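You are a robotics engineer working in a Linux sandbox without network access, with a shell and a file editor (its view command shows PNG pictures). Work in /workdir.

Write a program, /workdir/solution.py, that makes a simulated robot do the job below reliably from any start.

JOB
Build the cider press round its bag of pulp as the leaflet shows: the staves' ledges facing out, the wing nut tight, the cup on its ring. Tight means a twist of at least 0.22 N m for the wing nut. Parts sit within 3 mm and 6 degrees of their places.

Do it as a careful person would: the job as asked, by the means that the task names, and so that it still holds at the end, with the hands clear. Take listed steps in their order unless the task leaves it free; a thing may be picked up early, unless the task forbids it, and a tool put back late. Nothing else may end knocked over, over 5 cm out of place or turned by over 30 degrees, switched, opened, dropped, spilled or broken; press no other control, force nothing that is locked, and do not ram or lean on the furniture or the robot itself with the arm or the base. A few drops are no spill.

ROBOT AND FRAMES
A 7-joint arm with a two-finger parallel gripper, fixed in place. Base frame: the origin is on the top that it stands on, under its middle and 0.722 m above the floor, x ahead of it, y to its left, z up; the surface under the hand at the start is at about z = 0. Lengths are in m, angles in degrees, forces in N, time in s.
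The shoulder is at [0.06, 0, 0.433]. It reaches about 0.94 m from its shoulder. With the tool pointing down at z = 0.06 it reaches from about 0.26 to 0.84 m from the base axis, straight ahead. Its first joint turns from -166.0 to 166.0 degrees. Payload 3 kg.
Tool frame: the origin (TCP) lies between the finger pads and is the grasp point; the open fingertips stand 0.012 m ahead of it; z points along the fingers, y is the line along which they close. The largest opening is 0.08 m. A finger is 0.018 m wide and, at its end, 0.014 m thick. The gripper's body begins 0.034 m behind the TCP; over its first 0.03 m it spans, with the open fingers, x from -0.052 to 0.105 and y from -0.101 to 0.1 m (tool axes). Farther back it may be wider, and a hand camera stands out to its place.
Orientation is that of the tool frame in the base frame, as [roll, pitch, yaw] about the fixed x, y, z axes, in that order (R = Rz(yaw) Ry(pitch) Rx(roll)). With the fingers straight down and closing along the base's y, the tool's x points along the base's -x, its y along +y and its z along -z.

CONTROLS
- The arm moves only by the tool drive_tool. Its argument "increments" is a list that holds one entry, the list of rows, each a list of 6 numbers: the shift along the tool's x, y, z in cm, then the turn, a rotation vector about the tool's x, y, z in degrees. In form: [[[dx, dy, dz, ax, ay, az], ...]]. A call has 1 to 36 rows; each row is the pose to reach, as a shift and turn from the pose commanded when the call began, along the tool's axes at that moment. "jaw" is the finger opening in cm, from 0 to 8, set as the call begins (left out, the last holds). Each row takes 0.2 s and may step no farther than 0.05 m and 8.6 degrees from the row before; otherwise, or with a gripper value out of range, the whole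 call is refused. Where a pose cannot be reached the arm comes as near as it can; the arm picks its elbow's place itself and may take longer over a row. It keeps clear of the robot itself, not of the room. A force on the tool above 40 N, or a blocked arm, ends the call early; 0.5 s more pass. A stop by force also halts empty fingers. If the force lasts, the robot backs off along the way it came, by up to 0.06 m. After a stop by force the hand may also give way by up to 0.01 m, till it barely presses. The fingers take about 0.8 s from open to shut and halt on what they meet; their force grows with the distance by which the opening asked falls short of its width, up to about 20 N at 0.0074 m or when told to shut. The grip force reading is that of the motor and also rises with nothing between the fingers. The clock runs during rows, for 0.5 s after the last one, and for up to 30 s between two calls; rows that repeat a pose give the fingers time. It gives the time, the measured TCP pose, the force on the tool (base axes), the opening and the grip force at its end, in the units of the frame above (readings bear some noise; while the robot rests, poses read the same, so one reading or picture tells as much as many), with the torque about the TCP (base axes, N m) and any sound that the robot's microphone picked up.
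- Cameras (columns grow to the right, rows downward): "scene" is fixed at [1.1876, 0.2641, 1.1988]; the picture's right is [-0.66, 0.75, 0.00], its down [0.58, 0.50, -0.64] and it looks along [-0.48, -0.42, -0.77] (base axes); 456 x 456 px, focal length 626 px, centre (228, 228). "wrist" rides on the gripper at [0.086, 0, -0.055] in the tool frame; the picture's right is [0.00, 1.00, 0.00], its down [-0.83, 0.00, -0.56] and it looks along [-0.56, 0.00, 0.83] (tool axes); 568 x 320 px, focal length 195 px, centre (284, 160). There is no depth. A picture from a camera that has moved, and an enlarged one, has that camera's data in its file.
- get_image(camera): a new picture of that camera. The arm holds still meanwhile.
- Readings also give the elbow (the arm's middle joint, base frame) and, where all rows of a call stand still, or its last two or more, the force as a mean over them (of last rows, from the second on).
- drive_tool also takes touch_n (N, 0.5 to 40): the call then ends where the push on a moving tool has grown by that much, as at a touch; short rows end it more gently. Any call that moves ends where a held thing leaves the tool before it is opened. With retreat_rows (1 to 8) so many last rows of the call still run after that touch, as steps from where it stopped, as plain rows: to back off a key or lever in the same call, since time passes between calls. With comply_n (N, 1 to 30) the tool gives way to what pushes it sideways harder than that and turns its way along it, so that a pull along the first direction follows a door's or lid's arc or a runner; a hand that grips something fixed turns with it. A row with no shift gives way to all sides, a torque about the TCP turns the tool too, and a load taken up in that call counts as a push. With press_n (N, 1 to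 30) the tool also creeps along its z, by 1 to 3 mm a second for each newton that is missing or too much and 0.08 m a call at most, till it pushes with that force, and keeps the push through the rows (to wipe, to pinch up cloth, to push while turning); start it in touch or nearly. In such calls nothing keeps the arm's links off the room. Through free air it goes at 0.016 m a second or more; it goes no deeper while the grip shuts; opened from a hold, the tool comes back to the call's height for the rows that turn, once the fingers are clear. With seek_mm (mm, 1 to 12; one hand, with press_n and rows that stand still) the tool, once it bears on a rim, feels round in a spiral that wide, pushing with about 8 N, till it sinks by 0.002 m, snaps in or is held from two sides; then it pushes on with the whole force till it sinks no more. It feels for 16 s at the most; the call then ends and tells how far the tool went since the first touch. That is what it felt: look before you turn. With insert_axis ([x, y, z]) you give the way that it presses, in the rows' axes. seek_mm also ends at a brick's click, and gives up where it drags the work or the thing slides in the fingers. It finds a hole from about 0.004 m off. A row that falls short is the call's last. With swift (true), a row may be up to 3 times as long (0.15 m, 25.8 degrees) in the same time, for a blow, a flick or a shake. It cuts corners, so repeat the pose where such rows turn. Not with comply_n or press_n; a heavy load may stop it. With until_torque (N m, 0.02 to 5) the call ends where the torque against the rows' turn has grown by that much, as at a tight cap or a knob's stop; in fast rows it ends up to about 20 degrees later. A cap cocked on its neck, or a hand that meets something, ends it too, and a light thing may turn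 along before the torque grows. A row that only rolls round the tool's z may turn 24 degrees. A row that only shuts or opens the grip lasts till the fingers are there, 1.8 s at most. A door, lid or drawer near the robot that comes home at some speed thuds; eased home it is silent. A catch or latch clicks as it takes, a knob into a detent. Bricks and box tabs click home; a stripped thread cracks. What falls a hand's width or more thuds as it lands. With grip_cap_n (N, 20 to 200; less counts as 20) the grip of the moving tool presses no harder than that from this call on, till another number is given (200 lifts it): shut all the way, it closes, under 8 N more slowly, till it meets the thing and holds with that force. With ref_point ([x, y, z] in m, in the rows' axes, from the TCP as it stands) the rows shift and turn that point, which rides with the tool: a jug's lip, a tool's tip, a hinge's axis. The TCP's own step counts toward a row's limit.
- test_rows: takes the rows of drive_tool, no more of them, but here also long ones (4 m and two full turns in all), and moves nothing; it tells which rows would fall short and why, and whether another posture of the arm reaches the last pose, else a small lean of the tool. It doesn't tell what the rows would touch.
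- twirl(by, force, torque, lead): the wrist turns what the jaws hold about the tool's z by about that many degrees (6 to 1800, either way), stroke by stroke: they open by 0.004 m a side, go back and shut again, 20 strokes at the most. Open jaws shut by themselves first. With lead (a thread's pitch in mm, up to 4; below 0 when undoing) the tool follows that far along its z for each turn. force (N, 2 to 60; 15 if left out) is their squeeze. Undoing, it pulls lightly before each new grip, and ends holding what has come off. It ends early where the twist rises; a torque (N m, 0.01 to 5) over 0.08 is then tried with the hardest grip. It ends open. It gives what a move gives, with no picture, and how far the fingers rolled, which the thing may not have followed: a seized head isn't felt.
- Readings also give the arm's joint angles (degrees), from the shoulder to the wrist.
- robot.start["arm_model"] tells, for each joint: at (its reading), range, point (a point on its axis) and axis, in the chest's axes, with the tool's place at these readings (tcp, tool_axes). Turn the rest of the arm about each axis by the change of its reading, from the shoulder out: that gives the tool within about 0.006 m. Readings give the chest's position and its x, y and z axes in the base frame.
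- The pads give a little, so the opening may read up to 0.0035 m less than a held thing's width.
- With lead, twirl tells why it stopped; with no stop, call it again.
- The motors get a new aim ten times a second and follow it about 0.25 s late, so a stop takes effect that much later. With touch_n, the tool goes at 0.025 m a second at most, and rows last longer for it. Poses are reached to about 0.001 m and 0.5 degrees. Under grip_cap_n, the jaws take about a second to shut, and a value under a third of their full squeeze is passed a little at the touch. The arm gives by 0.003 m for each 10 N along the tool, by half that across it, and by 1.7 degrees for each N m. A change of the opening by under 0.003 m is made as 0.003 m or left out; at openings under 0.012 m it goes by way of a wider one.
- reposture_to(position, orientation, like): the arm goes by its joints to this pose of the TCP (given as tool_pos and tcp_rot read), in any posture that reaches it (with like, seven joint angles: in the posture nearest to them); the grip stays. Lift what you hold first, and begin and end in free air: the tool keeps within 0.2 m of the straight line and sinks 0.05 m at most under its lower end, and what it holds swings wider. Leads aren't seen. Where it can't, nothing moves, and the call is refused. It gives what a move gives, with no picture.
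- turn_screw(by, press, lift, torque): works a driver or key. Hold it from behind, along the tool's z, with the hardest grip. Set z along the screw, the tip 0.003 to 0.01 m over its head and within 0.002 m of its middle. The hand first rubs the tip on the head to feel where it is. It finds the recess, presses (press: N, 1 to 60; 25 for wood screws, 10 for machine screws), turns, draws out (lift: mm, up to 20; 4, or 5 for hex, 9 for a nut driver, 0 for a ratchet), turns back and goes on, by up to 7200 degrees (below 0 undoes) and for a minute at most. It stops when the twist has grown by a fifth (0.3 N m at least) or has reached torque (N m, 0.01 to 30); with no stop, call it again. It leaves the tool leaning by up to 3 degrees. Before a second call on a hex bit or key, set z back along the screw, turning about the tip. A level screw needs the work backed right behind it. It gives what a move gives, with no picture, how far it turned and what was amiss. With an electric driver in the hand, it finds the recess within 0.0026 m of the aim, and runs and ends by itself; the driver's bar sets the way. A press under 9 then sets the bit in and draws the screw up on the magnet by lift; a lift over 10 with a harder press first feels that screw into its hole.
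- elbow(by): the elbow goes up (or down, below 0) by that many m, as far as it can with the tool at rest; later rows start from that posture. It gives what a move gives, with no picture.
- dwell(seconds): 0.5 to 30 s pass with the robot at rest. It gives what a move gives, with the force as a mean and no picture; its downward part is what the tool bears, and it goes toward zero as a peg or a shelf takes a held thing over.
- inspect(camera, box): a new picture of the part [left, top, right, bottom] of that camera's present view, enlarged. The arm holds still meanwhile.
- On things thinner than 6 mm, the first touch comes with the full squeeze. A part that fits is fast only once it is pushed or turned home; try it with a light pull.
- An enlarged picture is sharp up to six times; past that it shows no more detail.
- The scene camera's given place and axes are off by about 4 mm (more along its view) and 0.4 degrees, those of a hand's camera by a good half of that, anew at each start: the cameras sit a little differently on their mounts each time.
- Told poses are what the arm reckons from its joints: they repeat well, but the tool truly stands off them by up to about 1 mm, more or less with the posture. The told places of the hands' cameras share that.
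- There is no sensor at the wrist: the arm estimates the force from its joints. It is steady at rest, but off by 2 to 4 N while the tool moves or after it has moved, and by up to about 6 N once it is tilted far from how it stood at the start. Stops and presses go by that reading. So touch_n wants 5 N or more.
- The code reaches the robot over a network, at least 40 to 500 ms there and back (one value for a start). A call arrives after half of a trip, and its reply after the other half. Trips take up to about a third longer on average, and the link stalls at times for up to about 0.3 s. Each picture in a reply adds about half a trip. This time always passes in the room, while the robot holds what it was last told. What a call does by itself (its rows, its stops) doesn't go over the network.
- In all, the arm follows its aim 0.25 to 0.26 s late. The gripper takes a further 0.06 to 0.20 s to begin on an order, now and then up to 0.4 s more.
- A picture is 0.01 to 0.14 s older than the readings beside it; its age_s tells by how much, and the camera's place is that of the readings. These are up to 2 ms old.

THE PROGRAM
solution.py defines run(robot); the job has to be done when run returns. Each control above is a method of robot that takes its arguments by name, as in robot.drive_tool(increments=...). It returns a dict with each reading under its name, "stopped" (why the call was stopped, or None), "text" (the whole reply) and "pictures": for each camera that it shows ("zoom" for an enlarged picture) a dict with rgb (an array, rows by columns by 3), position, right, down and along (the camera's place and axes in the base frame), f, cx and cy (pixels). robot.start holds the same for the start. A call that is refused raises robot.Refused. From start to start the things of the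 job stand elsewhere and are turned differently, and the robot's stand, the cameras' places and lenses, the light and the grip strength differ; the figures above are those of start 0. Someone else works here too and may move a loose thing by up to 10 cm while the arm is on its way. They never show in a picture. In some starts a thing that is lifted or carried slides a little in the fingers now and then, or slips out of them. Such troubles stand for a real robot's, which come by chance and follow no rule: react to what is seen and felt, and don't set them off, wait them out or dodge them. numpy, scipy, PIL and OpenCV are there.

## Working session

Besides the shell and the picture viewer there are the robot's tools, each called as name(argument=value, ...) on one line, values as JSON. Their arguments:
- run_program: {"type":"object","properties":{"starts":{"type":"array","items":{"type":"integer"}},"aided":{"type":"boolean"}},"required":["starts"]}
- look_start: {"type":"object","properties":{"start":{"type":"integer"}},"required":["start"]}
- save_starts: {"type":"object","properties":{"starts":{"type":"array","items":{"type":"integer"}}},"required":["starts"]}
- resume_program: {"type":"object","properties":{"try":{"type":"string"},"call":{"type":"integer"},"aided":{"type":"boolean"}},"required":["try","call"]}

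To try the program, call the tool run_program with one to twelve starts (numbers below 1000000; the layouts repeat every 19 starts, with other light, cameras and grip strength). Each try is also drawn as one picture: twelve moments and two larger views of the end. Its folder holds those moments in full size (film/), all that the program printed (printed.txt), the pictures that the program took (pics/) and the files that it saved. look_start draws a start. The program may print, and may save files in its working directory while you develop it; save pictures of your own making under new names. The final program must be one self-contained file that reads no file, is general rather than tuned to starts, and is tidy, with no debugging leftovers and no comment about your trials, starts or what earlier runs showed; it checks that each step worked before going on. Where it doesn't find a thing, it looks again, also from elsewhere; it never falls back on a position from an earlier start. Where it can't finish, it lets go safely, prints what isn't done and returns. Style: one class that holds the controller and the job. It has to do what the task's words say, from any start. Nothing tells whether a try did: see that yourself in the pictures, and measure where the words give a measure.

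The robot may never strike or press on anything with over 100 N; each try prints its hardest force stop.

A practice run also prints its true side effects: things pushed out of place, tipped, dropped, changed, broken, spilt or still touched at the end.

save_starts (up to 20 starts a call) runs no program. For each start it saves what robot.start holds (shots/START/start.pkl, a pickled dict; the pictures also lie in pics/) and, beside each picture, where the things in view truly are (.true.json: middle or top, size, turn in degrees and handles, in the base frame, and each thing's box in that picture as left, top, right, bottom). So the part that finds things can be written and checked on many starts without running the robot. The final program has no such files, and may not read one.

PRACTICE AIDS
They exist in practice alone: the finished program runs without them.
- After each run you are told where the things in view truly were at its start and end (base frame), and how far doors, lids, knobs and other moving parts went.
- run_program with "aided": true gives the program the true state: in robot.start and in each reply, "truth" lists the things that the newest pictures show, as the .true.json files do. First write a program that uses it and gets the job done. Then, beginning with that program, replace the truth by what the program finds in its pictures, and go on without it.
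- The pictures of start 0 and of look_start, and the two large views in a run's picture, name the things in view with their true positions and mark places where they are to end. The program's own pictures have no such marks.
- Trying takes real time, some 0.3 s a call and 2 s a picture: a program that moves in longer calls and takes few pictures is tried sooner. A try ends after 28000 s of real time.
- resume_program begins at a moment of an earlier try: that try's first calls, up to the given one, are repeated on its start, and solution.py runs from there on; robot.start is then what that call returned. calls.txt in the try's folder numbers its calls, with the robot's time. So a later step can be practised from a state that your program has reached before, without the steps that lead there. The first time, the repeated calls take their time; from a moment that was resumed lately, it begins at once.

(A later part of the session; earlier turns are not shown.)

run_program(starts=[157,158,159,160,161,162,163,164,165,166,167,168])

```text
start 157: the program ran to its end; ended at 1809 s after 928 calls; force stops 0; side effects: none; picture: runs/053_start157/film.png
truly, at the start (base frame, m): press stand middle [0.393, -0.304, 0.12], turned 180.0 degrees; stave middle [0.862, -0.275, 0.062], turned -173.0 degrees; stave middle [0.84, -0.225, 0.062], turned -105.0 degrees; stave middle [0.498, -0.068, 0.007], turned -13.0 degrees; stave middle [0.55, -0.268, 0.062], turned 109.0 degrees; stave middle [0.74, -0.163, 0.062], turned -74.0 degrees; stave middle [0.841, -0.313, 0.062], turned 47.0 degrees; stave middle [0.569, -0.094, 0.011], turned -44.0 degrees; stave middle [0.397, -0.166, 0.062], turned -17.0 degrees; hoop middle [0.643, -0.407, 0.017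], turned 166.0 degrees; half plate middle [0.268, -0.134, 0.023], turned -180.0 degrees; half plate middle [0.144, -0.248, 0.023], turned 102.0 degrees; packing block middle [0.065, -0.343, 0.019], turned -89.0 degrees; packing block middle [0.126, -0.425, 0.019], turned 177.0 degrees; iron disc middle [-0.065, -0.236, 0.015], turned -169.0 degrees; green work board middle [0.395, -0.399, 0.013], turned 180.0 degrees
truly, at the end (base frame, m): press stand middle [0.392, -0.303, 0.12], turned 179.0 degrees; stave middle [0.462, -0.347, 0.128], turned 44.0 degrees; stave middle [0.36, -0.303, 0.128], turned -92.0 degrees; stave middle [0.376, -0.346, 0.128], turned -46.0 degrees; stave middle [0.48, -0.305, 0.128], turned 89.0 degrees; stave middle [0.419, -0.364, 0.128], turned -1.0 degrees; stave middle [0.463, -0.262, 0.128], turned 134.0 degrees; stave middle [0.421, -0.244, 0.128], turned 179.0 degrees; stave middle [0.378, -0.26, 0.128], turned -136.0 degrees; hoop middle [0.419, -0.305, 0.166], turned 179.0 degrees; half plate middle [0.39, -0.302, 0.169], turned 178.0 degrees; half plate middle [0.45, -0.305, 0.169], turned -1.0 degrees; packing block middle [0.42, -0.321, 0.193], turned -2.0 degrees; packing block middle [0.42, -0.286, 0.193], turned -1.0 degrees; iron disc middle [0.42, -0.303, 0.209], turned -149.0 degrees; enamel cup middle [0.304, -0.301, 0.045], turned 30.0 degrees
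Setback: no free way for the arm.
Setback: the stave slid in the fingers.
Setback: the stave slipped out of the fingers.
The press is built and its wing nut is tight.

start 158: the program ran to its end; ended at 1630 s after 956 calls; force stops 0; side effects: none; picture: runs/053_start158/film.png
truly, at the start (base frame, m): press stand middle [0.3, 0.395, 0.12], turned -91.0 degrees; stave middle [0.302, 0.827, 0.062], turned -75.0 degrees; stave middle [0.147, 0.577, 0.062], turned -9.0 degrees; stave middle [0.143, 0.413, 0.062], turned -104.0 degrees; stave middle [0.181, 0.556, 0.062], turned 90.0 degrees; stave middle [0.075, 0.525, 0.016], turned -55.0 degrees; stave middle [0.303, 0.713, 0.062], turned -108.0 degrees; stave middle [0.4, 0.555, 0.062], turned -39.0 degrees; stave middle [0.175, 0.499, 0.062], turned 7.0 degrees; hoop middle [0.45, 0.708, 0.017], turned -117.0 degrees; half plate middle [0.14, 0.255, 0.023], turned -107.0 degrees; half plate middle [0.207, 0.122, 0.023], turned -91.0 degrees; packing block middle [0.392, 0.153, 0.019], turned -91.0 degrees; packing block middle [0.328, 0.134, 0.019], turned 129.0 degrees; iron disc middle [0.186, 0.033, 0.015], turned -91.0 degrees; enamel cup middle [0.145, 0.33, 0.027], turned -177.0 degrees
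truly, at the end (base frame, m): press stand middle [0.3, 0.395, 0.12], turned -91.0 degrees; stave middle [0.343, 0.464, 0.128], turned 134.0 degrees; stave middle [0.24, 0.423, 0.128], turned -90.0 degrees; stave middle [0.342, 0.379, 0.128], turned 45.0 degrees; stave middle [0.3, 0.483, 0.128], turned 179.0 degrees; stave middle [0.258, 0.465, 0.128], turned -135.0 degrees; stave middle [0.3, 0.362, 0.128], turned 0.0 degrees; stave middle [0.36, 0.422, 0.128], turned 89.0 degrees; stave middle [0.257, 0.38, 0.128], turned -46.0 degrees; hoop middle [0.3, 0.422, 0.166], turned 90.0 degrees; half plate middle [0.3, 0.451, 0.169], turned 90.0 degrees; half plate middle [0.298, 0.393, 0.169], turned -90.0 degrees; packing block middle [0.282, 0.422, 0.193], turned 90.0 degrees; packing block middle [0.318, 0.423, 0.193], turned 90.0 degrees; iron disc middle [0.3, 0.423, 0.209], turned 76.0 degrees; enamel cup middle [0.299, 0.305, 0.045], turned 20.0 degrees
Setback: the hand did not get where it was to go: None.
The press is built and its wing nut is tight.

start 159: the program ran to its end; ended at 1742 s after 976 calls; force stops 0; side effects: none; picture: runs/053_start159/film.png
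truly, at the start (base frame, m): press stand middle [0.349, 0.124, 0.119], turned -153.0 degrees; stave middle [0.744, 0.32, 0.062], turned -99.0 degrees; stave middle [0.509, 0.303, 0.062], turned 143.0 degrees; stave middle [0.49, 0.04, 0.062], turned 36.0 degrees; stave middle [0.537, 0.458, 0.007], turned -149.0 degrees; stave middle [0.698, 0.364, 0.062], turned -131.0 degrees; stave middle [0.529, 0.014, 0.062], turned -32.0 degrees; stave middle [0.673, 0.257, 0.062], turned -56.0 degrees; stave middle [0.523, 0.075, 0.062], turned 97.0 degrees; hoop middle [0.76, 0.129, 0.017], turned 5.0 degrees; half plate middle [0.24, -0.058, 0.023], turned -135.0 degrees; half plate middle [0.182, -0.115, 0.023], turned -135.0 degrees; packing block middle [0.417, -0.101, 0.019], turned 3.0 degrees; packing block middle [0.331, -0.222, 0.019], turned -30.0 degrees; iron disc middle [0.105, -0.164, 0.015], turned -135.0 degrees; enamel cup middle [0.156, -0.25, 0.027], turned -34.0 degrees
truly, at the end (base frame, m): press stand middle [0.35, 0.125, 0.119], turned -153.0 degrees; stave middle [0.32, 0.11, 0.126], turned -63.0 degrees; stave middle [0.346, 0.191, 0.125], turned -153.0 degrees; stave middle [0.392, 0.196, 0.125], turned 163.0 degrees; stave middle [0.316, 0.156, 0.125], turned -108.0 degrees; stave middle [0.402, 0.085, 0.127], turned 27.0 degrees; stave middle [0.431, 0.12, 0.127], turned 72.0 degrees; stave middle [0.427, 0.166, 0.126], turned 117.0 degrees; stave middle [0.355, 0.08, 0.127], turned -18.0 degrees; hoop middle [0.373, 0.139, 0.164], turned -152.0 degrees; half plate middle [0.347, 0.126, 0.167], turned -152.0 degrees; half plate middle [0.399, 0.153, 0.167], turned 27.0 degrees; packing block middle [0.382, 0.123, 0.192], turned 27.0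 degrees; packing block middle [0.366, 0.155, 0.191], turned -152.0 degrees; iron disc middle [0.372, 0.14, 0.207], turned -8.0 degrees; enamel cup middle [0.272, 0.082, 0.044], turned -59.0 degrees
Setback: the stave slid in the fingers.
Setback: the stave slid in the fingers.
Setback: a part was not where it had been.
Setback: the hoop slipped out of the fingers.
Setback: the hand did not get where it was to go: None.
Setback: the disc slipped out of the fingers.
The press is built and its wing nut is tight.

start 160: the program ran to its end; ended at 2840 s after 1469 calls; force stops 0; side effects: none; picture: runs/053_start160/film.png
truly, at the start (base frame, m): press stand middle [0.299, 0.347, 0.12], turned -90.0 degrees; stave middle [0.136, 0.78, 0.062], turned -128.0 degrees; stave middle [0.141, 0.672, 0.062], turned -163.0 degrees; stave middle [0.204, 0.812, 0.062], turned 122.0 degrees; stave middle [0.33, 0.568, 0.062], turned -164.0 degrees; stave middle [0.418, 0.543, 0.062], turned 41.0 degrees; stave middle [0.073, 0.464, 0.016], turned -26.0 degrees; stave middle [0.455, 0.426, 0.062], turned -40.0 degrees; stave middle [0.459, 0.619, 0.062], turned -8.0 degrees; hoop middle [0.351, 0.743, 0.017], turned 79.0 degrees; half plate middle [0.12, 0.294, 0.021], turned 89.0 degrees; half plate middle [0.209, 0.074, 0.023], turned -90.0 degrees; packing block middle [0.152, 0.377, 0.019], turned -110.0 degrees; packing block middle [0.389, 0.098, 0.019], turned -105.0 degrees; iron disc middle [0.266, -0.004, 0.015], turned 12.0 degrees; enamel cup middle [0.251, -0.104, 0.027], turned -12.0 degrees
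truly, at the end (base frame, m): press stand middle [0.3, 0.347, 0.12], turned -90.0 degrees; stave middle [0.3, 0.434, 0.128], turned 180.0 degrees; stave middle [0.343, 0.417, 0.128], turned 135.0 degrees; stave middle [0.24, 0.374, 0.128], turned -90.0 degrees; stave middle [0.257, 0.332, 0.128], turned -45.0 degrees; stave middle [0.258, 0.417, 0.128], turned -135.0 degrees; stave middle [0.36, 0.374, 0.128], turned 89.0 degrees; hoop middle [0.301, 0.374, 0.166], turned -91.0 degrees; half plate middle [0.301, 0.402, 0.169], turned 90.0 degrees; half plate middle [0.301, 0.343, 0.169], turned -89.0 degrees; packing block middle [0.282, 0.374, 0.193], turned 90.0 degrees; packing block middle [0.318, 0.373, 0.193], turned 90.0 degrees; iron disc middle [0.301, 0.373, 0.209], turned -107.0 degrees; enamel cup middle [0.297, 0.256, 0.045], turned -4.0 degrees; wing nut middle [0.3, 0.374, 0.228], turned -2.0 degrees
Setback: the stave slid in the fingers.
Stopped: a disc is not to be found.
Not done: stave not in its place, stave not in its place, stave not in its place, stave not in its place, stave not in its place, stave not in its place, hoop not in its place, half plate not in its place, disc not in its place.

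start 161: the program ran to its end; ended at 1625 s after 949 calls; force stops 0; side effects: none; picture: runs/053_start161/film.png
truly, at the start (base frame, m): press stand middle [0.375, -0.047, 0.12], turned -134.0 degrees; stave middle [0.356, 0.263, 0.016], turned -50.0 degrees; stave middle [0.415, 0.136, 0.062], turned 51.0 degrees; stave middle [0.742, 0.371, 0.007], turned -66.0 degrees; stave middle [0.532, 0.008, 0.062], turned -51.0 degrees; stave middle [0.597, 0.376, 0.062], turned -38.0 degrees; stave middle [0.464, 0.266, 0.062], turned -121.0 degrees; stave middle [0.483, 0.4, 0.007], turned 3.0 degrees; stave middle [0.373, 0.17, 0.062], turned 100.0 degrees; hoop middle [0.697, 0.121, 0.017], turned 22.0 degrees; half plate middle [0.31, 0.129, 0.023], turned 14.0 degrees; half plate middle [0.121, -0.183, 0.023], turned -134.0 degrees; packing block middle [0.381, -0.227, 0.019], turned -136.0 degrees; packing block middle [0.206, -0.009, 0.019], turned 105.0 degrees; iron disc middle [0.037, -0.364, 0.015], turned 141.0 degrees; enamel cup middle [0.092, -0.314, 0.027], turned -56.0 degrees
truly, at the end (base frame, m): press stand middle [0.375, -0.047, 0.12], turned -134.0 degrees; stave middle [0.393, 0.034, 0.128], turned -179.0 degrees; stave middle [0.395, -0.087, 0.128], turned 2.0 degrees; stave middle [0.333, -0.028, 0.128], turned -89.0 degrees; stave middle [0.35, 0.015, 0.128], turned -134.0 degrees; stave middle [0.352, -0.07, 0.128], turned -43.0 degrees; stave middle [0.435, 0.017, 0.128], turned 136.0 degrees; stave middle [0.437, -0.068, 0.128], turned 46.0 degrees; stave middle [0.454, -0.025, 0.128], turned 92.0 degrees; hoop middle [0.394, -0.027, 0.166], turned -134.0 degrees; half plate middle [0.374, -0.049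, 0.169], turned -134.0 degrees; half plate middle [0.415, -0.006, 0.169], turned 46.0 degrees; packing block middle [0.408, -0.039, 0.193], turned 46.0 degrees; packing block middle [0.382, -0.014, 0.193], turned 46.0 degrees; iron disc middle [0.394, -0.026, 0.209], turned -164.0 degrees; enamel cup middle [0.313, -0.112, 0.045], turned -87.0 degrees
Setback: the stave slid in the fingers.
Setback: the hand did not get where it was to go: None.
The press is built and its wing nut is tight.

start 162: the program ran to its end; ended at 1964 s after 1136 calls; force stops 0; side effects: none; picture: runs/053_start162/film.png
truly, at the start (base frame, m): press stand middle [0.301, 0.333, 0.12], turned -89.0 degrees; stave middle [0.071, 0.777, 0.007], turned 74.0 degrees; stave middle [0.252, 0.684, 0.062], turned 19.0 degrees; stave middle [0.448, 0.606, 0.062], turned -80.0 degrees; stave middle [0.213, 0.507, 0.062], turned -5.0 degrees; stave middle [0.205, 0.79, 0.062], turned 61.0 degrees; stave middle [0.169, 0.435, 0.062], turned -49.0 degrees; stave middle [0.081, 0.346, 0.007], turned 119.0 degrees; stave middle [0.159, 0.236, 0.062], turned 163.0 degrees; hoop middle [0.357, 0.626, 0.017], turned -89.0 degrees; half plate middle [0.213, 0.14, 0.023], turned -89.0 degrees; half plate middle [0.214, 0.058, 0.023], turned -89.0 degrees; packing block middle [0.424, 0.267, 0.019], turned -102.0 degrees; packing block middle [0.145, 0.327, 0.019], turned 25.0 degrees; iron disc middle [0.195, -0.031, 0.015], turned -89.0 degrees; enamel cup middle [0.372, 0.068, 0.027], turned 93.0 degrees
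truly, at the end (base frame, m): press stand middle [0.3, 0.332, 0.12], turned -90.0 degrees; stave middle [0.257, 0.402, 0.128], turned -135.0 degrees; stave middle [0.3, 0.42, 0.128], turned 180.0 degrees; stave middle [0.36, 0.359, 0.128], turned 90.0 degrees; stave middle [0.239, 0.36, 0.128], turned -90.0 degrees; stave middle [0.3, 0.3, 0.128], turned 0.0 degrees; stave middle [0.343, 0.402, 0.128], turned 135.0 degrees; stave middle [0.257, 0.317, 0.128], turned -45.0 degrees; stave middle [0.342, 0.317, 0.128], turned 45.0 degrees; hoop middle [0.3, 0.359, 0.166], turned 90.0 degrees; half plate middle [0.3, 0.389, 0.169], turned 90.0 degrees; half plate middle [0.299, 0.33, 0.169], turned -90.0 degrees; packing block middle [0.282, 0.36, 0.193], turned 90.0 degrees; packing block middle [0.318, 0.359, 0.193], turned -90.0 degrees; iron disc middle [0.3, 0.359, 0.209], turned -18.0 degrees; enamel cup middle [0.299, 0.243, 0.045], turned -130.0 degrees
Setback: the stave slipped out of the fingers.
Setback: the block slipped out of the fingers.
Setback: a part was not where it had been.
The press is built and its wing nut is tight.

start 163: the program ran to its end; ended at 1553 s after 1011 calls; force stops 0; side effects: none; picture: runs/053_start163/film.png
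truly, at the start (base frame, m): press stand middle [0.504, 0.085, 0.12], turned -136.0 degrees; stave middle [0.572, 0.367, 0.062], turned -58.0 degrees; stave middle [0.617, 0.327, 0.062], turned -130.0 degrees; stave middle [0.684, 0.235, 0.062], turned -38.0 degrees; stave middle [0.713, 0.304, 0.062], turned 49.0 degrees; stave middle [0.851, 0.309, 0.062], turned -169.0 degrees; stave middle [0.458, 0.242, 0.062], turned 29.0 degrees; stave middle [0.554, 0.453, 0.007], turned -152.0 degrees; stave middle [0.757, 0.451, 0.062], turned -22.0 degrees; hoop middle [0.775, 0.159, 0.017], turned 53.0 degrees; half plate middle [0.304, 0.017, 0.023], turned -136.0 degrees; half plate middle [0.244, -0.04, 0.023], turned -136.0 degrees; packing block middle [0.645, 0.039, 0.019], turned 56.0 degrees; packing block middle [0.279, -0.29, 0.019], turned -152.0 degrees; iron disc middle [0.139, -0.175, 0.015], turned 57.0 degrees; enamel cup middle [0.298, 0.133, 0.024], turned 101.0 degrees
truly, at the end (base frame, m): press stand middle [0.504, 0.085, 0.12], turned -136.0 degrees; stave middle [0.523, 0.044, 0.128], turned -1.0 degrees; stave middle [0.482, 0.148, 0.128], turned -136.0 degrees; stave middle [0.568, 0.146, 0.128], turned 134.0 degrees; stave middle [0.566, 0.061, 0.128], turned 44.0 degrees; stave middle [0.584, 0.103, 0.128], turned 89.0 degrees; stave middle [0.463, 0.105, 0.128], turned -91.0 degrees; stave middle [0.525, 0.165, 0.128], turned 179.0 degrees; stave middle [0.48, 0.063, 0.128], turned -46.0 degrees; hoop middle [0.524, 0.105, 0.166], turned -136.0 degrees; half plate middle [0.503, 0.084, 0.169], turned -136.0 degrees; half plate middle [0.545, 0.125, 0.169], turned 44.0 degrees; packing block middle [0.512, 0.117, 0.193], turned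 44.0 degrees; packing block middle [0.536, 0.092, 0.193], turned 43.0 degrees; iron disc middle [0.523, 0.104, 0.209], turned 129.0 degrees; enamel cup middle [0.439, 0.024, 0.045], turned 31.0 degrees
Setback: the stave slipped out of the fingers.
Setback: a part was not where it had been.
Setback: the hoop slid in the fingers.
Setback: the wing nut slipped out of the fingers.
Setback: the wing nut slipped out of the fingers.
The press is built and its wing nut is tight.

start 164: the program ran to its end; ended at 2055 s after 1095 calls; force stops 1, the hardest at 45 N; side effects: none; picture: runs/053_start164/film.png
truly, at the start (base frame, m): press stand middle [0.307, 0.265, 0.12], turned -90.0 degrees; stave middle [0.171, 0.611, 0.062], turned 22.0 degrees; stave middle [0.144, 0.462, 0.062], turned 139.0 degrees; stave middle [0.343, 0.432, 0.062], turned 146.0 degrees; stave middle [0.129, 0.26, 0.053], turned -105.0 degrees; stave middle [0.345, 0.495, 0.062], turned -145.0 degrees; stave middle [0.394, 0.438, 0.062], turned -70.0 degrees; stave middle [0.182, 0.377, 0.062], turned -100.0 degrees; stave middle [0.157, 0.298, 0.062], turned -179.0 degrees; hoop middle [0.38, 0.637, 0.017], turned 102.0 degrees; half plate middle [0.218, 0.073, 0.023], turned -90.0 degrees; half plate middle [0.27, -0.19, 0.023], turned -27.0 degrees; packing block middle [0.331, 0.082, 0.019], turned -108.0 degrees; packing block middle [0.169, 0.181, 0.019], turned -128.0 degrees; iron disc middle [0.402, 0.023, 0.015], turned 106.0 degrees; enamel cup middle [0.248, -0.079, 0.027], turned -99.0 degrees
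truly, at the end (base frame, m): press stand middle [0.307, 0.265, 0.12], turned -90.0 degrees; stave middle [0.307, 0.232, 0.128], turned 0.0 degrees; stave middle [0.35, 0.249, 0.128], turned 45.0 degrees; stave middle [0.246, 0.292, 0.128], turned -90.0 degrees; stave middle [0.264, 0.249, 0.128], turned -45.0 degrees; stave middle [0.367, 0.293, 0.128], turned 90.0 degrees; stave middle [0.307, 0.352, 0.128], turned 180.0 degrees; stave middle [0.35, 0.335, 0.128], turned 135.0 degrees; stave middle [0.264, 0.335, 0.128], turned -135.0 degrees; hoop middle [0.307, 0.291, 0.166], turned -89.0 degrees; half plate middle [0.306, 0.322, 0.169], turned 91.0 degrees; half plate middle [0.311, 0.261, 0.169], turned -87.0 degrees; packing block middle [0.327, 0.293, 0.193], turned -85.0 degrees; packing block middle [0.289, 0.29, 0.193], turned -85.0 degrees; iron disc middle [0.308, 0.291, 0.209], turned -42.0 degrees; enamel cup middle [0.307, 0.175, 0.045], turned -107.0 degrees
Setback: the stave slipped out of the fingers.
Setback: a part was not where it had been.
Setback: a part was not where it had been.
Setback: the fingers did not come down on a block as they should.
Setback: the hand did not get where it was to go: None.
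Setback: the hand did not get where it was to go: None.
Not done: half plate not in its place.

start 165: the program ran to its end; ended at 1354 s after 883 calls; force stops 0; side effects: none; picture: runs/053_start165/film.png
truly, at the start (base frame, m): press stand middle [0.324, 0.294, 0.12], turned -1.0 degrees; stave middle [0.184, 0.434, 0.062], turned 101.0 degrees; stave middle [0.151, 0.703, 0.062], turned 179.0 degrees; stave middle [0.22, 0.632, 0.062], turned 64.0 degrees; stave middle [0.357, 0.533, 0.062], turned -84.0 degrees; stave middle [0.141, 0.651, 0.062], turned -10.0 degrees; stave middle [0.377, 0.593, 0.062], turned -111.0 degrees; stave middle [0.438, 0.428, 0.062], turned 111.0 degrees; stave middle [0.152, 0.799, 0.062], turned 37.0 degrees; hoop middle [0.363, 0.745, 0.017], turned 75.0 degrees; half plate middle [0.216, 0.143, 0.023], turned -90.0 degrees; half plate middle [0.302, -0.116, 0.023], turned 0.0 degrees; packing block middle [0.398, -0.073, 0.019], turned 149.0 degrees; packing block middle [0.161, 0.279, 0.019], turned -87.0 degrees; iron disc middle [0.197, -0.027, 0.015], turned -90.0 degrees; enamel cup middle [0.286, 0.005, 0.027], turned 47.0 degrees
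truly, at the end (base frame, m): press stand middle [0.324, 0.295, 0.12], turned -1.0 degrees; stave middle [0.339, 0.252, 0.128], turned 44.0 degrees; stave middle [0.299, 0.356, 0.128], turned 179.0 degrees; stave middle [0.295, 0.235, 0.128], turned -1.0 degrees; stave middle [0.255, 0.339, 0.128], turned -137.0 degrees; stave middle [0.34, 0.337, 0.128], turned 134.0 degrees; stave middle [0.237, 0.297, 0.128], turned -91.0 degrees; stave middle [0.253, 0.254, 0.128], turned -46.0 degrees; stave middle [0.358, 0.294, 0.128], turned 89.0 degrees; hoop middle [0.297, 0.295, 0.166], turned 179.0 degrees; half plate middle [0.267, 0.294, 0.169], turned 179.0 degrees; half plate middle [0.327, 0.294, 0.169], turned -1.0 degrees; packing block middle [0.297, 0.314, 0.193], turned -2.0 degrees; packing block middle [0.296, 0.277, 0.193], turned 178.0 degrees; iron disc middle [0.296, 0.295, 0.209], turned -81.0 degrees; enamel cup middle [0.414, 0.293, 0.045], turned 75.0 degrees
Setback: the disc slid in the fingers.
The press is built and its wing nut is tight.

start 166: the program ran to its end; ended at 1667 s after 1027 calls; force stops 0; side effects: none; picture: runs/053_start166/film.png
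truly, at the start (base frame, m): press stand middle [0.517, 0.089, 0.12], turned -134.0 degrees; stave middle [0.619, 0.295, 0.062], turned 150.0 degrees; stave middle [0.502, 0.256, 0.062], turned -168.0 degrees; stave middle [0.435, 0.331, 0.016], turned -85.0 degrees; stave middle [0.731, 0.102, 0.062], turned -117.0 degrees; stave middle [0.618, 0.222, 0.062], turned 116.0 degrees; stave middle [0.791, 0.428, 0.062], turned 69.0 degrees; stave middle [0.662, 0.025, 0.062], turned -51.0 degrees; stave middle [0.378, 0.271, 0.007], turned 36.0 degrees; hoop middle [0.828, 0.286, 0.017], turned 54.0 degrees; half plate middle [0.322, 0.117, 0.023], turned -111.0 degrees; half plate middle [0.333, -0.022, 0.023], turned -58.0 degrees; packing block middle [0.373, -0.061, 0.019], turned -134.0 degrees; packing block middle [0.411, -0.098, 0.019], turned -134.0 degrees; iron disc middle [0.342, -0.173, 0.015], turned -15.0 degrees; enamel cup middle [0.479, -0.109, 0.027], turned -111.0 degrees
truly, at the end (base frame, m): press stand middle [0.517, 0.089, 0.12], turned -134.0 degrees; stave middle [0.579, 0.066, 0.128], turned 46.0 degrees; stave middle [0.493, 0.151, 0.128], turned -134.0 degrees; stave middle [0.536, 0.169, 0.128], turned -179.0 degrees; stave middle [0.494, 0.065, 0.128], turned -44.0 degrees; stave middle [0.578, 0.152, 0.128], turned 136.0 degrees; stave middle [0.537, 0.048, 0.128], turned 1.0 degrees; stave middle [0.596, 0.109, 0.128], turned 90.0 degrees; stave middle [0.476, 0.107, 0.128], turned -89.0 degrees; hoop middle [0.536, 0.107, 0.166], turned -135.0 degrees; half plate middle [0.516, 0.088, 0.169], turned -134.0 degrees; half plate middle [0.557, 0.128, 0.169], turned 46.0 degrees; packing block middle [0.524, 0.12, 0.193], turned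 46.0 degrees; packing block middle [0.549, 0.095, 0.193], turned 46.0 degrees; iron disc middle [0.535, 0.108, 0.209], turned -172.0 degrees; enamel cup middle [0.454, 0.025, 0.045], turned -2.0 degrees
Setback: the stave slipped out of the fingers.
Setback: the stave slipped out of the fingers.
The press is built and its wing nut is tight.

start 167: the program ran to its end; ended at 1891 s after 1016 calls; force stops 0; side effects: none; picture: runs/053_start167/film.png
truly, at the start (base frame, m): press stand middle [0.307, 0.345, 0.12], turned -90.0 degrees; stave middle [0.077, 0.735, 0.007], turned -104.0 degrees; stave middle [0.25, 0.807, 0.062], turned 68.0 degrees; stave middle [0.149, 0.773, 0.062], turned 136.0 degrees; stave middle [0.302, 0.543, 0.062], turned -130.0 degrees; stave middle [0.385, 0.731, 0.062], turned -172.0 degrees; stave middle [0.43, 0.474, 0.062], turned 12.0 degrees; stave middle [0.194, 0.772, 0.062], turned 58.0 degrees; stave middle [0.445, 0.399, 0.062], turned 140.0 degrees; hoop middle [0.443, 0.593, 0.017], turned 11.0 degrees; half plate middle [0.217, 0.154, 0.023], turned -90.0 degrees; half plate middle [0.272, -0.085, 0.023], turned -80.0 degrees; packing block middle [0.356, 0.154, 0.019], turned -19.0 degrees; packing block middle [0.436, 0.196, 0.019], turned -84.0 degrees; iron disc middle [0.168, 0.247, 0.015], turned -70.0 degrees; enamel cup middle [0.28, 0.003, 0.027], turned -90.0 degrees
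truly, at the end (base frame, m): press stand middle [0.307, 0.345, 0.12], turned -91.0 degrees; stave middle [0.265, 0.416, 0.128], turned -136.0 degrees; stave middle [0.35, 0.33, 0.128], turned 44.0 degrees; stave middle [0.368, 0.372, 0.128], turned 89.0 degrees; stave middle [0.247, 0.373, 0.128], turned -91.0 degrees; stave middle [0.35, 0.415, 0.128], turned 134.0 degrees; stave middle [0.308, 0.433, 0.128], turned 179.0 degrees; stave middle [0.307, 0.313, 0.128], turned -1.0 degrees; stave middle [0.264, 0.331, 0.128], turned -46.0 degrees; hoop middle [0.308, 0.372, 0.166], turned -90.0 degrees; half plate middle [0.307, 0.344, 0.169], turned -91.0 degrees; half plate middle [0.308, 0.402, 0.169], turned 89.0 degrees; packing block middle [0.326, 0.372, 0.193], turned 90.0 degrees; packing block middle [0.29, 0.373, 0.193], turned 90.0 degrees; iron disc middle [0.306, 0.372, 0.209], turned -73.0 degrees; enamel cup middle [0.306, 0.256, 0.045], turned -174.0 degrees
Setback: a part was not where it had been.
The press is built and its wing nut is tight.

start 168: the program ran to its end; ended at 1791 s after 968 calls; force stops 0; side effects: none; picture: runs/053_start168/film.png
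truly, at the start (base frame, m): press stand middle [0.296, 0.34, 0.12], turned -91.0 degrees; stave middle [0.141, 0.632, 0.062], turned 146.0 degrees; stave middle [0.184, 0.809, 0.062], turned 52.0 degrees; stave middle [0.273, 0.493, 0.062], turned -116.0 degrees; stave middle [0.431, 0.427, 0.062], turned -36.0 degrees; stave middle [0.222, 0.576, 0.062], turned -58.0 degrees; stave middle [0.339, 0.771, 0.062], turned 22.0 degrees; stave middle [0.141, 0.543, 0.062], turned 32.0 degrees; stave middle [0.266, 0.778, 0.062], turned 115.0 degrees; hoop middle [0.425, 0.619, 0.017], turned -50.0 degrees; half plate middle [0.142, 0.334, 0.023], turned 7.0 degrees; half plate middle [0.226, 0.108, 0.023], turned 172.0 degrees; packing block middle [0.294, 0.132, 0.019], turned -91.0 degrees; packing block middle [0.39, 0.16, 0.019], turned 36.0 degrees; iron disc middle [0.179, -0.02, 0.015], turned -91.0 degrees; enamel cup middle [0.265, -0.119, 0.027], turned -17.0 degrees
truly, at the end (base frame, m): press stand middle [0.295, 0.34, 0.12], turned -92.0 degrees; stave middle [0.298, 0.427, 0.128], turned 178.0 degrees; stave middle [0.356, 0.365, 0.128], turned 88.0 degrees; stave middle [0.338, 0.323, 0.128], turned 43.0 degrees; stave middle [0.252, 0.326, 0.128], turned -47.0 degrees; stave middle [0.236, 0.369, 0.128], turned -92.0 degrees; stave middle [0.294, 0.307, 0.128], turned -2.0 degrees; stave middle [0.34, 0.408, 0.128], turned 133.0 degrees; stave middle [0.255, 0.411, 0.128], turned -137.0 degrees; hoop middle [0.296, 0.367, 0.166], turned 88.0 degrees; half plate middle [0.294, 0.339, 0.169], turned -92.0 degrees; half plate middle [0.297, 0.396, 0.169], turned 89.0 degrees; packing block middle [0.278, 0.367, 0.193], turned 90.0 degrees; packing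 block middle [0.314, 0.367, 0.193], turned -92.0 degrees; iron disc middle [0.296, 0.366, 0.209], turned 41.0 degrees; enamel cup middle [0.293, 0.25, 0.045], turned -29.0 degrees
Setback: no free way for the arm.
Setback: the half plate slid in the fingers.
Setback: the fingers did not come down on a disc as they should.
The press is built and its wing nut is tight.
```

```bash
cd /workdir; python3 tools/chk2.py <<'EOF'
157 392 -303 120 179; 462 -347 128 360 -303 128 376 -346 128 480 -305 128 419 -364 128 463 -262 128 421 -244 128 378 -260 128; 419 -305 166 390 -302 169 450 -305 169 420 -321 193 420 -286 193 420 -303 209 304 -301 45
158 300 395 120 -91; 343 464 128 240 423 128 342 379 128 300 483 128 258 465 128 300 362 128 360 422 128 257 380 128; 300 422 166 300 451 169 298 393 169 282 422 193 318 423 193 300 423 209 299 305 45
159 350 125 119 -153; 320 110 126 346 191 125 392 196 125 316 156 125 402 85 127 431 120 127 427 166 126 355 80 127; 373 139 164 347 126 167 399 153 167 382 123 192 366 155 191 372 140 207 272 82 44
160 300 347 120 -90; 300 434 128 343 417 128 240 374 128 257 332 128 258 417 128 360 374 128 300 314 128 343 332 128; 301 374 166 301 402 169 301 343 169 282 374 193 318 373 193 301 373 209 297 256 45
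161 375 -47 120 -134; 393 34 128 395 -87 128 333 -28 128 350 15 128 352 -70 128 435 17 128 437 -68 128 454 -25 128; 394 -27 166 374 -49 169 415 -6 169 408 -39 193 382 -14 193 394 -26 209 313 -112 45
162 300 332 120 -90; 257 402 128 300 420 128 360 359 128 239 360 128 300 300 128 343 402 128 257 317 128 342 317 128; 300 359 166 300 389 169 299 330 169 282 360 193 318 359 193 300 359 209 299 243 45
163 504 85 120 -136; 523 44 128 482 148 128 568 146 128 566 61 128 584 103 128 463 105 128 525 165 128 480 63 128; 524 105 166 503 84 169 545 125 169 512 117 193 536 92 193 523 104 209 439 24 45
164 307 265 120 -90; 307 232 128 350 249 128 246 292 128 264 249 128 367 293 128 307 352 128 350 335 128 264 335 128; 307 291 166 306 322 169 311 261 169 327 293 193 289 290 193 308 291 209 307 175 45
165 324 295 120 -1; 339 252 128 299 356 128 295 235 128 255 339 128 340 337 128 237 297 128 253 254 128 358 294 128; 297 295 166 267 294 169 327 294 169 297 314 193 296 277 193 296 295 209 414 293 45
166 517 89 120 -134; 579 66 128 493 151 128 536 169 128 494 65 128 578 152 128 537 48 128 596 109 128 476 107 128; 536 107 166 516 88 169 557 128 169 524 120 193 549 95 193 535 108 209 454 25 45
167 307 345 120 -91; 265 416 128 350 330 128 368 372 128 247 373 128 350 415 128 308 433 128 307 313 128 264 331 128; 308 372 166 307 344 169 308 402 169 326 372 193 290 373 193 306 372 209 306 256 45
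168 295 340 120 -92; 298 427 128 356 365 128 338 323 128 252 326 128 236 369 128 294 307 128 340 408 128 255 411 128; 296 367 166 294 339 169 297 396 169 278 367 193 314 367 193 296 366 209 293 250 45
EOF
awk '/## state 15/{f=1} f' runs/053_start160/log.txt | grep -v "view\|swing" | cut -c1-150 | head -42
```

```text
157 tilt 0.0 | stave 0.9 hoop 1.5 plates 1.4 1.2 blocks 0.9 0.2 disc 0.8 cup 1.4 | z [157, 160, 160, 184, 184, 200, 36]
158 tilt 0.0 | stave 0.8 hoop 0.3 plates 0.7 1.8 blocks 0.5 0.8 disc 0.7 cup 0.3 | z [157, 160, 160, 184, 184, 200, 36]
159 tilt 1.1 | stave 0.8 hoop 0.6 plates 1.0 0.8 blocks 0.5 1.2 disc 1.2 cup 1.2 | z [157, 160, 160, 185, 184, 200, 37]
160 tilt 0.0 | stave 1.0 hoop 0.9 plates 1.8 2.2 blocks 0.4 1.3 disc 1.6 cup 3.2 | z [157, 160, 160, 184, 184, 200, 36]
161 tilt 0.0 | stave 0.8 hoop 0.4 plates 1.3 1.1 blocks 1.3 1.3 disc 0.7 cup 0.8 | z [157, 160, 160, 184, 184, 200, 36]
162 tilt 0.0 | stave 1.1 hoop 0.6 plates 0.1 0.8 blocks 0.4 0.6 disc 0.6 cup 0.6 | z [157, 160, 160, 184, 184, 200, 36]
163 tilt 0.0 | stave 0.5 hoop 0.7 plates 0.3 0.4 blocks 0.7 0.8 disc 0.9 cup 0.9 | z [157, 160, 160, 184, 184, 200, 36]
164 tilt 0.0 | stave 0.9 hoop 1.2 plates 1.0 4.5 blocks 2.2 2.2 disc 1.6 cup 0.3 | z [157, 160, 160, 184, 184, 200, 36]
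165 tilt 0.0 | stave 0.9 hoop 0.6 plates 2.3 1.2 blocks 0.6 0.7 disc 1.0 cup 0.4 | z [157, 160, 160, 184, 184, 200, 36]
166 tilt 0.0 | stave 0.8 hoop 1.5 plates 0.6 1.5 blocks 1.3 0.9 disc 1.2 cup 0.5 | z [157, 160, 160, 184, 184, 200, 36]
167 tilt 0.0 | stave 0.9 hoop 1.0 plates 0.5 0.4 blocks 0.9 0.7 disc 1.6 cup 0.4 | z [157, 160, 160, 184, 184, 200, 36]
168 tilt 0.0 | stave 0.8 hoop 0.1 plates 1.6 0.4 blocks 0.7 0.5 disc 1.1 cup 0.8 | z [157, 160, 160, 184, 184, 200, 36]
## state 15 time 1557.4 cpu 266
== 1557 slide [ 0.  0. 26.][-180.   40. -160.] 0.06 [  15.   24.    7.  145.   68.   40. -162.]
  confirm cup [352.8 257.1  28.4][  0.3   0.1 100. ] moved [0.0039, 0.7] support 0.87 61.78
  confirm cup [353.  257.6  28.3][ 0.3  0.1 95.8] moved [0.0005, 4.18] support 0.87 119.78
  feel None short [-0.12 -0.18 -0.32] force [ 2.4 -0.1 -1.2]
  feel None short [-0.18  0.06  0.43] force [ 2.7 -0.1 -0.6]
  stand wide 0.56 [0.71, 0.7, 0.71, 0.62, 0.39]
  stand moved [-6.11  1.31  0.74 -0.08  6.06 14.63] support 0.71 242.85
  ring [ 0.39 -0.5   0.6 ] 0.78 35.09
  in seat [117.9   3.5  18.5][  -1.4   -0.7 -174.8] [0.46] 63.65
  feel None short [0.68 0.39 0.53] force [ 2.  -0.6 -0.3]
  feel None short [0.7  0.51 0.41] force [ 4.9 -1.4 -0.2]
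  stand moved [-0.17  0.5  -1.14  0.4  -6.33 -1.02] support 0.71 255.27
  ring [ 0.1  -0.29  0.79] 0.76 35.39
  in seat [116.2   0.4  18.5][  -1.8   -0.8 -174.9] [0.48] 63.53
## state 16 time 1593.3 cpu 268
  final hoop [  0.    4.  149.3][ -0.3   0.6 178. ] [0.0039, 2.09] 0.62 401.97
  final half plate [  0.7   0.4 144.4][-1.6  0.3  1.9] [0.0024, 2.56] 0.55 111.39
  final half plate [ -0.4   4.2 147.2][ -0.6  -0.9 178.4] [0.0049, 1.93] 0.52 104.44
  final wing nut [  0.2   2.  206.2][  0.2   0.8 -93.5] [0.001, 0.84] 0.59 180.19
  final cup [116.6   2.1  20.2][  -1.4    0.3 -173.5] [0.0021, 1.45] 0.63 117.68
  final disc [  1.7   2.8 193.8][-0.2 -0.1 58.9] [0.0032, 0.22] 0.63 99.45
  final block [  1.1  19.9 173.7][-0.4  1.1 -2.8] [0.0024, 3.07] 0.68 100.34
  final block [ -0.3 -15.2 173.8][ -2.4  -0.4 178.1] [0.0024, 3.13] 0.64 100.39
  final stave [60.8 -0.4 69.5][ 0.3 -0.  -0. ] [0.0029, 0.3] 0.65 74.58
  final stave [-47.6  44.8  65.7][ -0.7   0.2 134.6] [0.0055, 0.81] 0.53 121.96
  final stave [ 44.5 -40.9  65.9][  1.7  -0.3 -45.1] [0.0012, 1.7] 0.69 102.27
  final stave [-44.4 -38.7  66.3][  -0.    -0.1 -135.8] [0.0045, 0.8] 0.58 112.57
  final stave [45.5 45.5 68.6][-1.  -0.4 44.8] [0.004, 1.08] 0.63 102.65
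  final stave [ 3.6 61.8 63.3][-0.9 -0.7 89.9] [0.0032, 1.14] 0.64 93.94
  final stave [-59.2   2.5  64.9][  0.5  -0.2 179.2] [0.0035, 0.98] 0.55 88.21
  final stave [  3.4 -58.5  68.8][  0.3  -0.  -89.6] [0.0044, 0.5] 0.59 106.6
hoop [] []
  search hoop 4 [['[299.8 372.1 158.7][  0.   -0.3 -91.4]', 0.52]]
hoop [] []
  close look hoop 4 [['[301.6 371.1 159.3][ -0.2  -1.  -91.3]', 0.62], ['[298.2 363.8 141.4][ 23.    1.6 165.6]', 0.38]]
    round hoop [0.3  0.37 0.16] [0.0012, 0.69] 0.59 361.72
half plate [] [[0.27, False], [0.08, False], [0.1, False]]
  search half plate 4 [['[304.5 371.1 157. ][-0.6 -1.  88.8]', 0.52], ['[399.  382.7  64.8][-172.5   27.1 -175.6]', 0.46], ['[399.7 401.9  58.2][-103.
half plate [] [[0.11, False]]
  close look half plate 4 [['[399.  382.7  64.8][-172.5   27.1 -175.6]', 0.46], ['[399.7 401.9  58.2][-103.    37.9 -101.1]', 0.31], ['[302.8 371.6 15
half plate [] [[0.16, False], [0.09, False], [0.03, False], [0.03, False], [0.07, False], [0.05, False], [0.04, False]]
```

```bash
cd /workdir && awk '/## state 14/{f=1} f' runs/053_start164/log.txt | grep -v "view\|swing\|held\|line up\|confirm\|round" | cut -c1-120 | grep -v "^ *feel None\|^stave\|^half" | awk '/wound|nudged|aside|lag|stand moved|in seat/{sub(/\] \[0.*/,"]"); sub(/support.*/,""); gsub(/  +/," "); printf "%s", $0; if($1=="lag")print ""; next} {print}' | cut -c1-230 | head -64; grep -n "STOP" runs/053_start164/log.txt | cut -c1-200
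```

```text
## state 14 time 1525.9 cpu 381
== 1526 cup seat [247.3 -80.    9. ][ 0.   0.  90.6] grip [ 0.  0. 26.][180. -40.  60.] [ 60.  76. -53. 147.  80.  83. -
  gripped 0.0504 0.052 38.8 [-2.2 -3.1 -1.2]
  drop seat caution 1.0 room 0.01 [ 10.  36.   9. 139.  38.  40.  12.]
 stand moved [ 0.11 0.3 0.24 0.44 0.05 -0.87]  stand moved [ 0.24 0.1 0.12 -0.09 0.43 1.37]  stand moved [-0.14 0.09 0.03 0. 0.09 1.03]   feel stopped in row 12: TOUCH short [-0.11 -0.12  4.55] force [-1.  -2.  -1.6]
  seated? [-0.02 -0.43  0.55] 0 0
 stand moved [-0.09 -0.05 0.11 -0.04 -0.94 -0.58]   ring [ 0.09 -0.23  0.48] 0.79 22.9
 in seat [117.2 55. 18.5][ 0. -0.1 -179.9]== 1588 wing nut seat [364.4 -94.5   9. ][  0.    0.  -96.8] grip [ 0.  0. 20.][180.   0.   0.] [ -21.   42.   -5.  133.
  gripped 0.0286 0.03 39.0 [ 1.  -1.5  1.2]
  drop seat caution 1.0 room 0.0129 [130. -80. -87. 152. -83.  82.  72.]
refused [  10.5   24.5  -36.5  141.  -142.   -23.6   38.1] [  70.45  -29.88  -57.93  146.02 -110.13   33.32   55.05] 2
refused [  10.5   24.5  -36.5  141.  -142.   -23.6   38.1] [  47.97   -9.49  -49.9   144.14 -122.08   11.97   48.69] 1
 stand moved [-0.55 0.23 -1.1 -0.48 1.15 -0.29]  stand moved [ 0.32 -0.11 0.32 0.33 -0.36 -1.08]  stand moved [ 0.14 -0.2 0.12 0.03 0.23 -0.17]  stand moved [-0.02 0.03 -0.04 0.09 -0.01 -0.96]  stand moved [-0.21 0.1 0.04 -0.24 -0
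  seated? [ 0.09  0.2  -0.27] 0 0
 wound False [-0.9 -9.2 -3.7] [ 1.29 0.29 -0.04] 96.3 0.0285 stand moved [-0.25 0.01 -0.48 -0.13 0.09 2.58]  in seat [ 0.2 -0. 214.7][ 0.1 -0.1 -89. ] stand moved [-0. -0.46 -0. -0.14 -1.14 -0.69]  in seat [ -0.1 0.5 214.7][ 0.1 0
 wound False [-1.1 6.2 -2.5] [-0.25 -0.08 0.06] 98.2 0.0285 aside [-0.14 0.19 0. ] stand moved [-0.03 0.36 0.27 -0.24 0.04 3.01]  in seat [ -0.2 0.7 213.9][ 0.1 -0.1 91.2] lag -0.56 False 0 0
 wound False [ 1.5 5.6 -1.1] [-0.57 0.01 0.08] 98.9 0.0285 aside [-0.06 0.27 0. ] stand moved [ 0.02 -0.01 0.14 0.06 -0.25 -0.8 ]  in seat [ -0.3 0.4 213. ][ -0.2 0.1 -88.4] lag -0.18 False 0 0
 wound False [-4.2 -4.5 9.3] aside [-0.38 -0.18 0. ] stand moved [ 0.13 -0.09 0.08 -0.12 0.07 0.3 ]  in seat [ -0.2 0.6 212.1][ 0. -0.1 92. ] lag -0.12 False 0 0
 wound False [ 1.7 6.4 -3.2] [-0.36 -0.15 0.05] 99.6 0.0285 aside [-0.28 -0.33 0. ] stand moved [-0.24 0.21 -0.04 -0.03 -0.01 0.5 ]  in seat [ -0.1 0.6 211.3][ 0.2 0.1 -88.8] lag -0.34 False 0 0
 wound False [ 1.3 -7.9 1.6] [ 0.99 0.49 -0.05] 98.8 0.0285 aside [-0.25 0.12 0. ] stand moved [ 0.09 -0.04 -0.29 0.19 -0.01 0.23]  in seat [ -0.1 0.7 210.5][-0. -0.1 91.2] lag -0.31 False 0 0
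 wound False [ 3.2 -6.5 3.3] [ 0.87 0.28 -0.03] 98.5 0.0285 aside [-0.069 -0.0776 0. ] stand moved [-0.29 -0. 0.09 -0.01 0.04 0.06]  in seat [ -0.2 0.8 209.6][ 0. 0.1 -88.1] lag 0.0468 False 0 0
 wound False [-1.6 -0.9 4.6] aside [-0.21 -0.37 0. ] stand moved [ 0.2 -0.02 0.14 -0.14 0.14 0.13]  in seat [ -0.1 0.6 208.7][-0.2 -0.2 91.4] lag -0.3 False 0 0
 wound False [ 3.1 -6.1 -0.7] aside [-0.13 -0.24 0. ] stand moved [ 0.22 -0.12 -0.16 0.08 -0.01 -0.24]  in seat [ -0.1 0.7 208. ][ 0.3 0.2 -88.1] lag -0.25 False 0 0
 wound False [ 0.4 -3.1 2.9] aside [-0.14 0.21 0. ] stand moved [-0.13 0.22 -0.08 0.08 -0.29 0.03]  in seat [ -0. 0.6 207.1][-0.1 -0.1 91.6] lag 0.23 True 0 0
 nudged [0.48 0.71 0.15] 0.0285 aside [-0.2 0.17 0. ] stand moved [-0.02 -0.09 -0.07 0.05 0.14 0.56]  in seat [ -0.2 0.3 206.9][-0.1 0.2 55.5] lag -0.15 True 0 0
 nudged [0.01 0.4 0.12] 0.0285 aside [-0.25 -0.02 0. ] stand moved [-0.33 -0.17 0.12 -0.04 -0.04 0.11]  in seat [ -0.1 0.2 206.4][-0.2 -0. 19.3] lag -0.0726 True 0 0
 nudged [0.35 0.24 0.05] 0.0285 aside [-0.42 -0.1 0. ] stand moved [ 0.47 0.1 0.23 -0.01 -0. -1.06]  in seat [ -0.2 0.4 206.2][ 0.1 -0.2 -16.7] lag 0.33 True 0 0
 nudged [0.96 0.5 0.15] 0.0285 aside [-0.73 0.15 0. ] stand moved [-0.11 -0.21 -0.11 0.13 -0.06 1.04]  in seat [ -0.2 0.3 206.4][ -0.1 -0.3 -53.4] lag -0.43 True 0 0
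 nudged [0.99 0.02 0.29] 0.0285 aside [-0.68 0.17 0. ] stand moved [-0.09 0.22 -0.12 -0.21 0.12 0.39]  in seat [ -0.2 0.6 206.2][ 0.1 0.1 -89.5] lag 0.0778 True 0 0
 nudged [-0.15 -0.14 0.17] 0.0285 aside [-0.61 0.62 0. ] stand moved [ 0.04 -0.19 0.05 0.16 0.02 -0.1 ]  in seat [ -0.3 0.3 206. ][ 0.2 -0.1 -125.6] lag 0.12 True 0 0
 nudged [0.29 0.35 0.06] 0.0285 aside [-0.7 0.66 0. ] stand moved [-0.06 0.02 -0.02 -0.16 0.06 -0.32]  in seat [ -0.1 0.1 205.6][ 0.2 0.1 -161.6] lag 0.27 True 0 0
 nudged [0.97 0.37 0.2 ] 0.0285 aside [-0.59 0.29 0. ] stand moved [ 0.09 0.22 0.18 -0.08 -0.15 -0.71]  in seat [ -0.2 0.2 205.3][ 0.1 0.3 162.7] lag 0.0334 True 0 0
 nudged [0.72 0.15 0.71] 0.0295 aside [-0.44 0.24 0. ] stand moved [-0.04 -0.19 -0.06 -0.05 0.09 -2.17]  in seat [ -0.1 0.5 205.6][ 0.2 0.1 137.4] lag 9.89 True 1 0
## state 15 time 1997.5 cpu 421
== 1998 slide [ 0.  0. 26.][-180.   30. -180.] 0.06 [ -40.   41.   30.  144. -129.  -13.   24.]
 stand moved [-0.56 0.2 -0.02 0.98 1.85 -1.66]   ring [ 0.11 -0.09  0.2 ] 0.86 38.71
 in seat [117.3 -0.5 18.5][ 0.1 -0.1 -178.4]## state 16 time 2025.6 cpu 423
  final hoop [  0.8   0.3 149.3][-0.2 -0.1  0.6] [0.0008, 0.68] 0.82 374.6
  final half plate [ -0.6  -0.5 146. ][   0.1   -0.2 -179.4] [0.001, 0.63] 0.81 86.59
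  final half plate [  2.8   2.3 145.9][-0.1 -0.2  3. ] [0.0047, 3.02] 0.73 92.7
  final wing nut [ -0.    0.  205.3][  0.4   0.  140. ] [0.0005, 0.42] 0.83 207.7
  final cup [118.1  -0.3  18.2][  -0.1    0.4 -176.3] [0.001, 0.39] 0.88 142.01
  final disc [  1.    0.9 193.4][ 0.1  0.1 21.1] [0.0014, 0.15] 0.84 102.13
  final block [  1.9 -17.5 173.5][   1.4   -0.1 -174.6] [0.0021, 5.56] 0.88 88.11
  final block [ -0.8  20.3 173.4][  -0.5   -0.4 -175.4] [0.0023, 4.59] 0.86 84.92
  final stave [-43.  -43.1  65.8][   0.1   -0.5 -135.2] [0.0003, 0.48] 0.84 100.36
  final stave [43.2 42.8 65.4][-0.2  0.4 45.2] [0.0005, 0.51] 0.77 85.85
  final stave [60.  -0.1 65.5][-0.1  0.2  0.6] [0.0005, 0.67] 0.8 73.46
  final stave [ 42.8 -42.8  65.8][ -0.   -0.1 -45.2] [0.0004, 0.25] 0.85 114.68
  final stave [-43.3  42.9  65.6][  0.3  -0.3 135.8] [0.0001, 0.89] 0.84 103.99
  final stave [-58.7   0.2  66.1][ -0.   1. 180.] [0.0012, 0.99] 0.76 54.0
  final stave [-0.2 61.6 65.7][-0.1 -0.5 89.8] [0.0005, 0.54] 0.75 76.64
  final stave [  0.2 -61.1  66. ][  0.1  -0.4 -90.7] [0.0003, 0.85] 0.8 80.4
  search half plate 4 [['[308.1 289.4 155. ][ -0.1  -0.3 -87. ]', 0.78]]
Not done: half plate not in its place.
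## state 17 time 2054.5 cpu 429
224:  STOP 428.9 stopped in row 4: the held thing left the tool; the commanded pose is now the measured one 0.0 [-1.1 -3.8 -1.4]
610:  STOP 1266.0 stopped in row 26: the force on the tool passed its limit at 45 N (the readings are from after the stop); the commanded pose is now the measured one 0.0749 [-1.1 -1.1  0.1]
```

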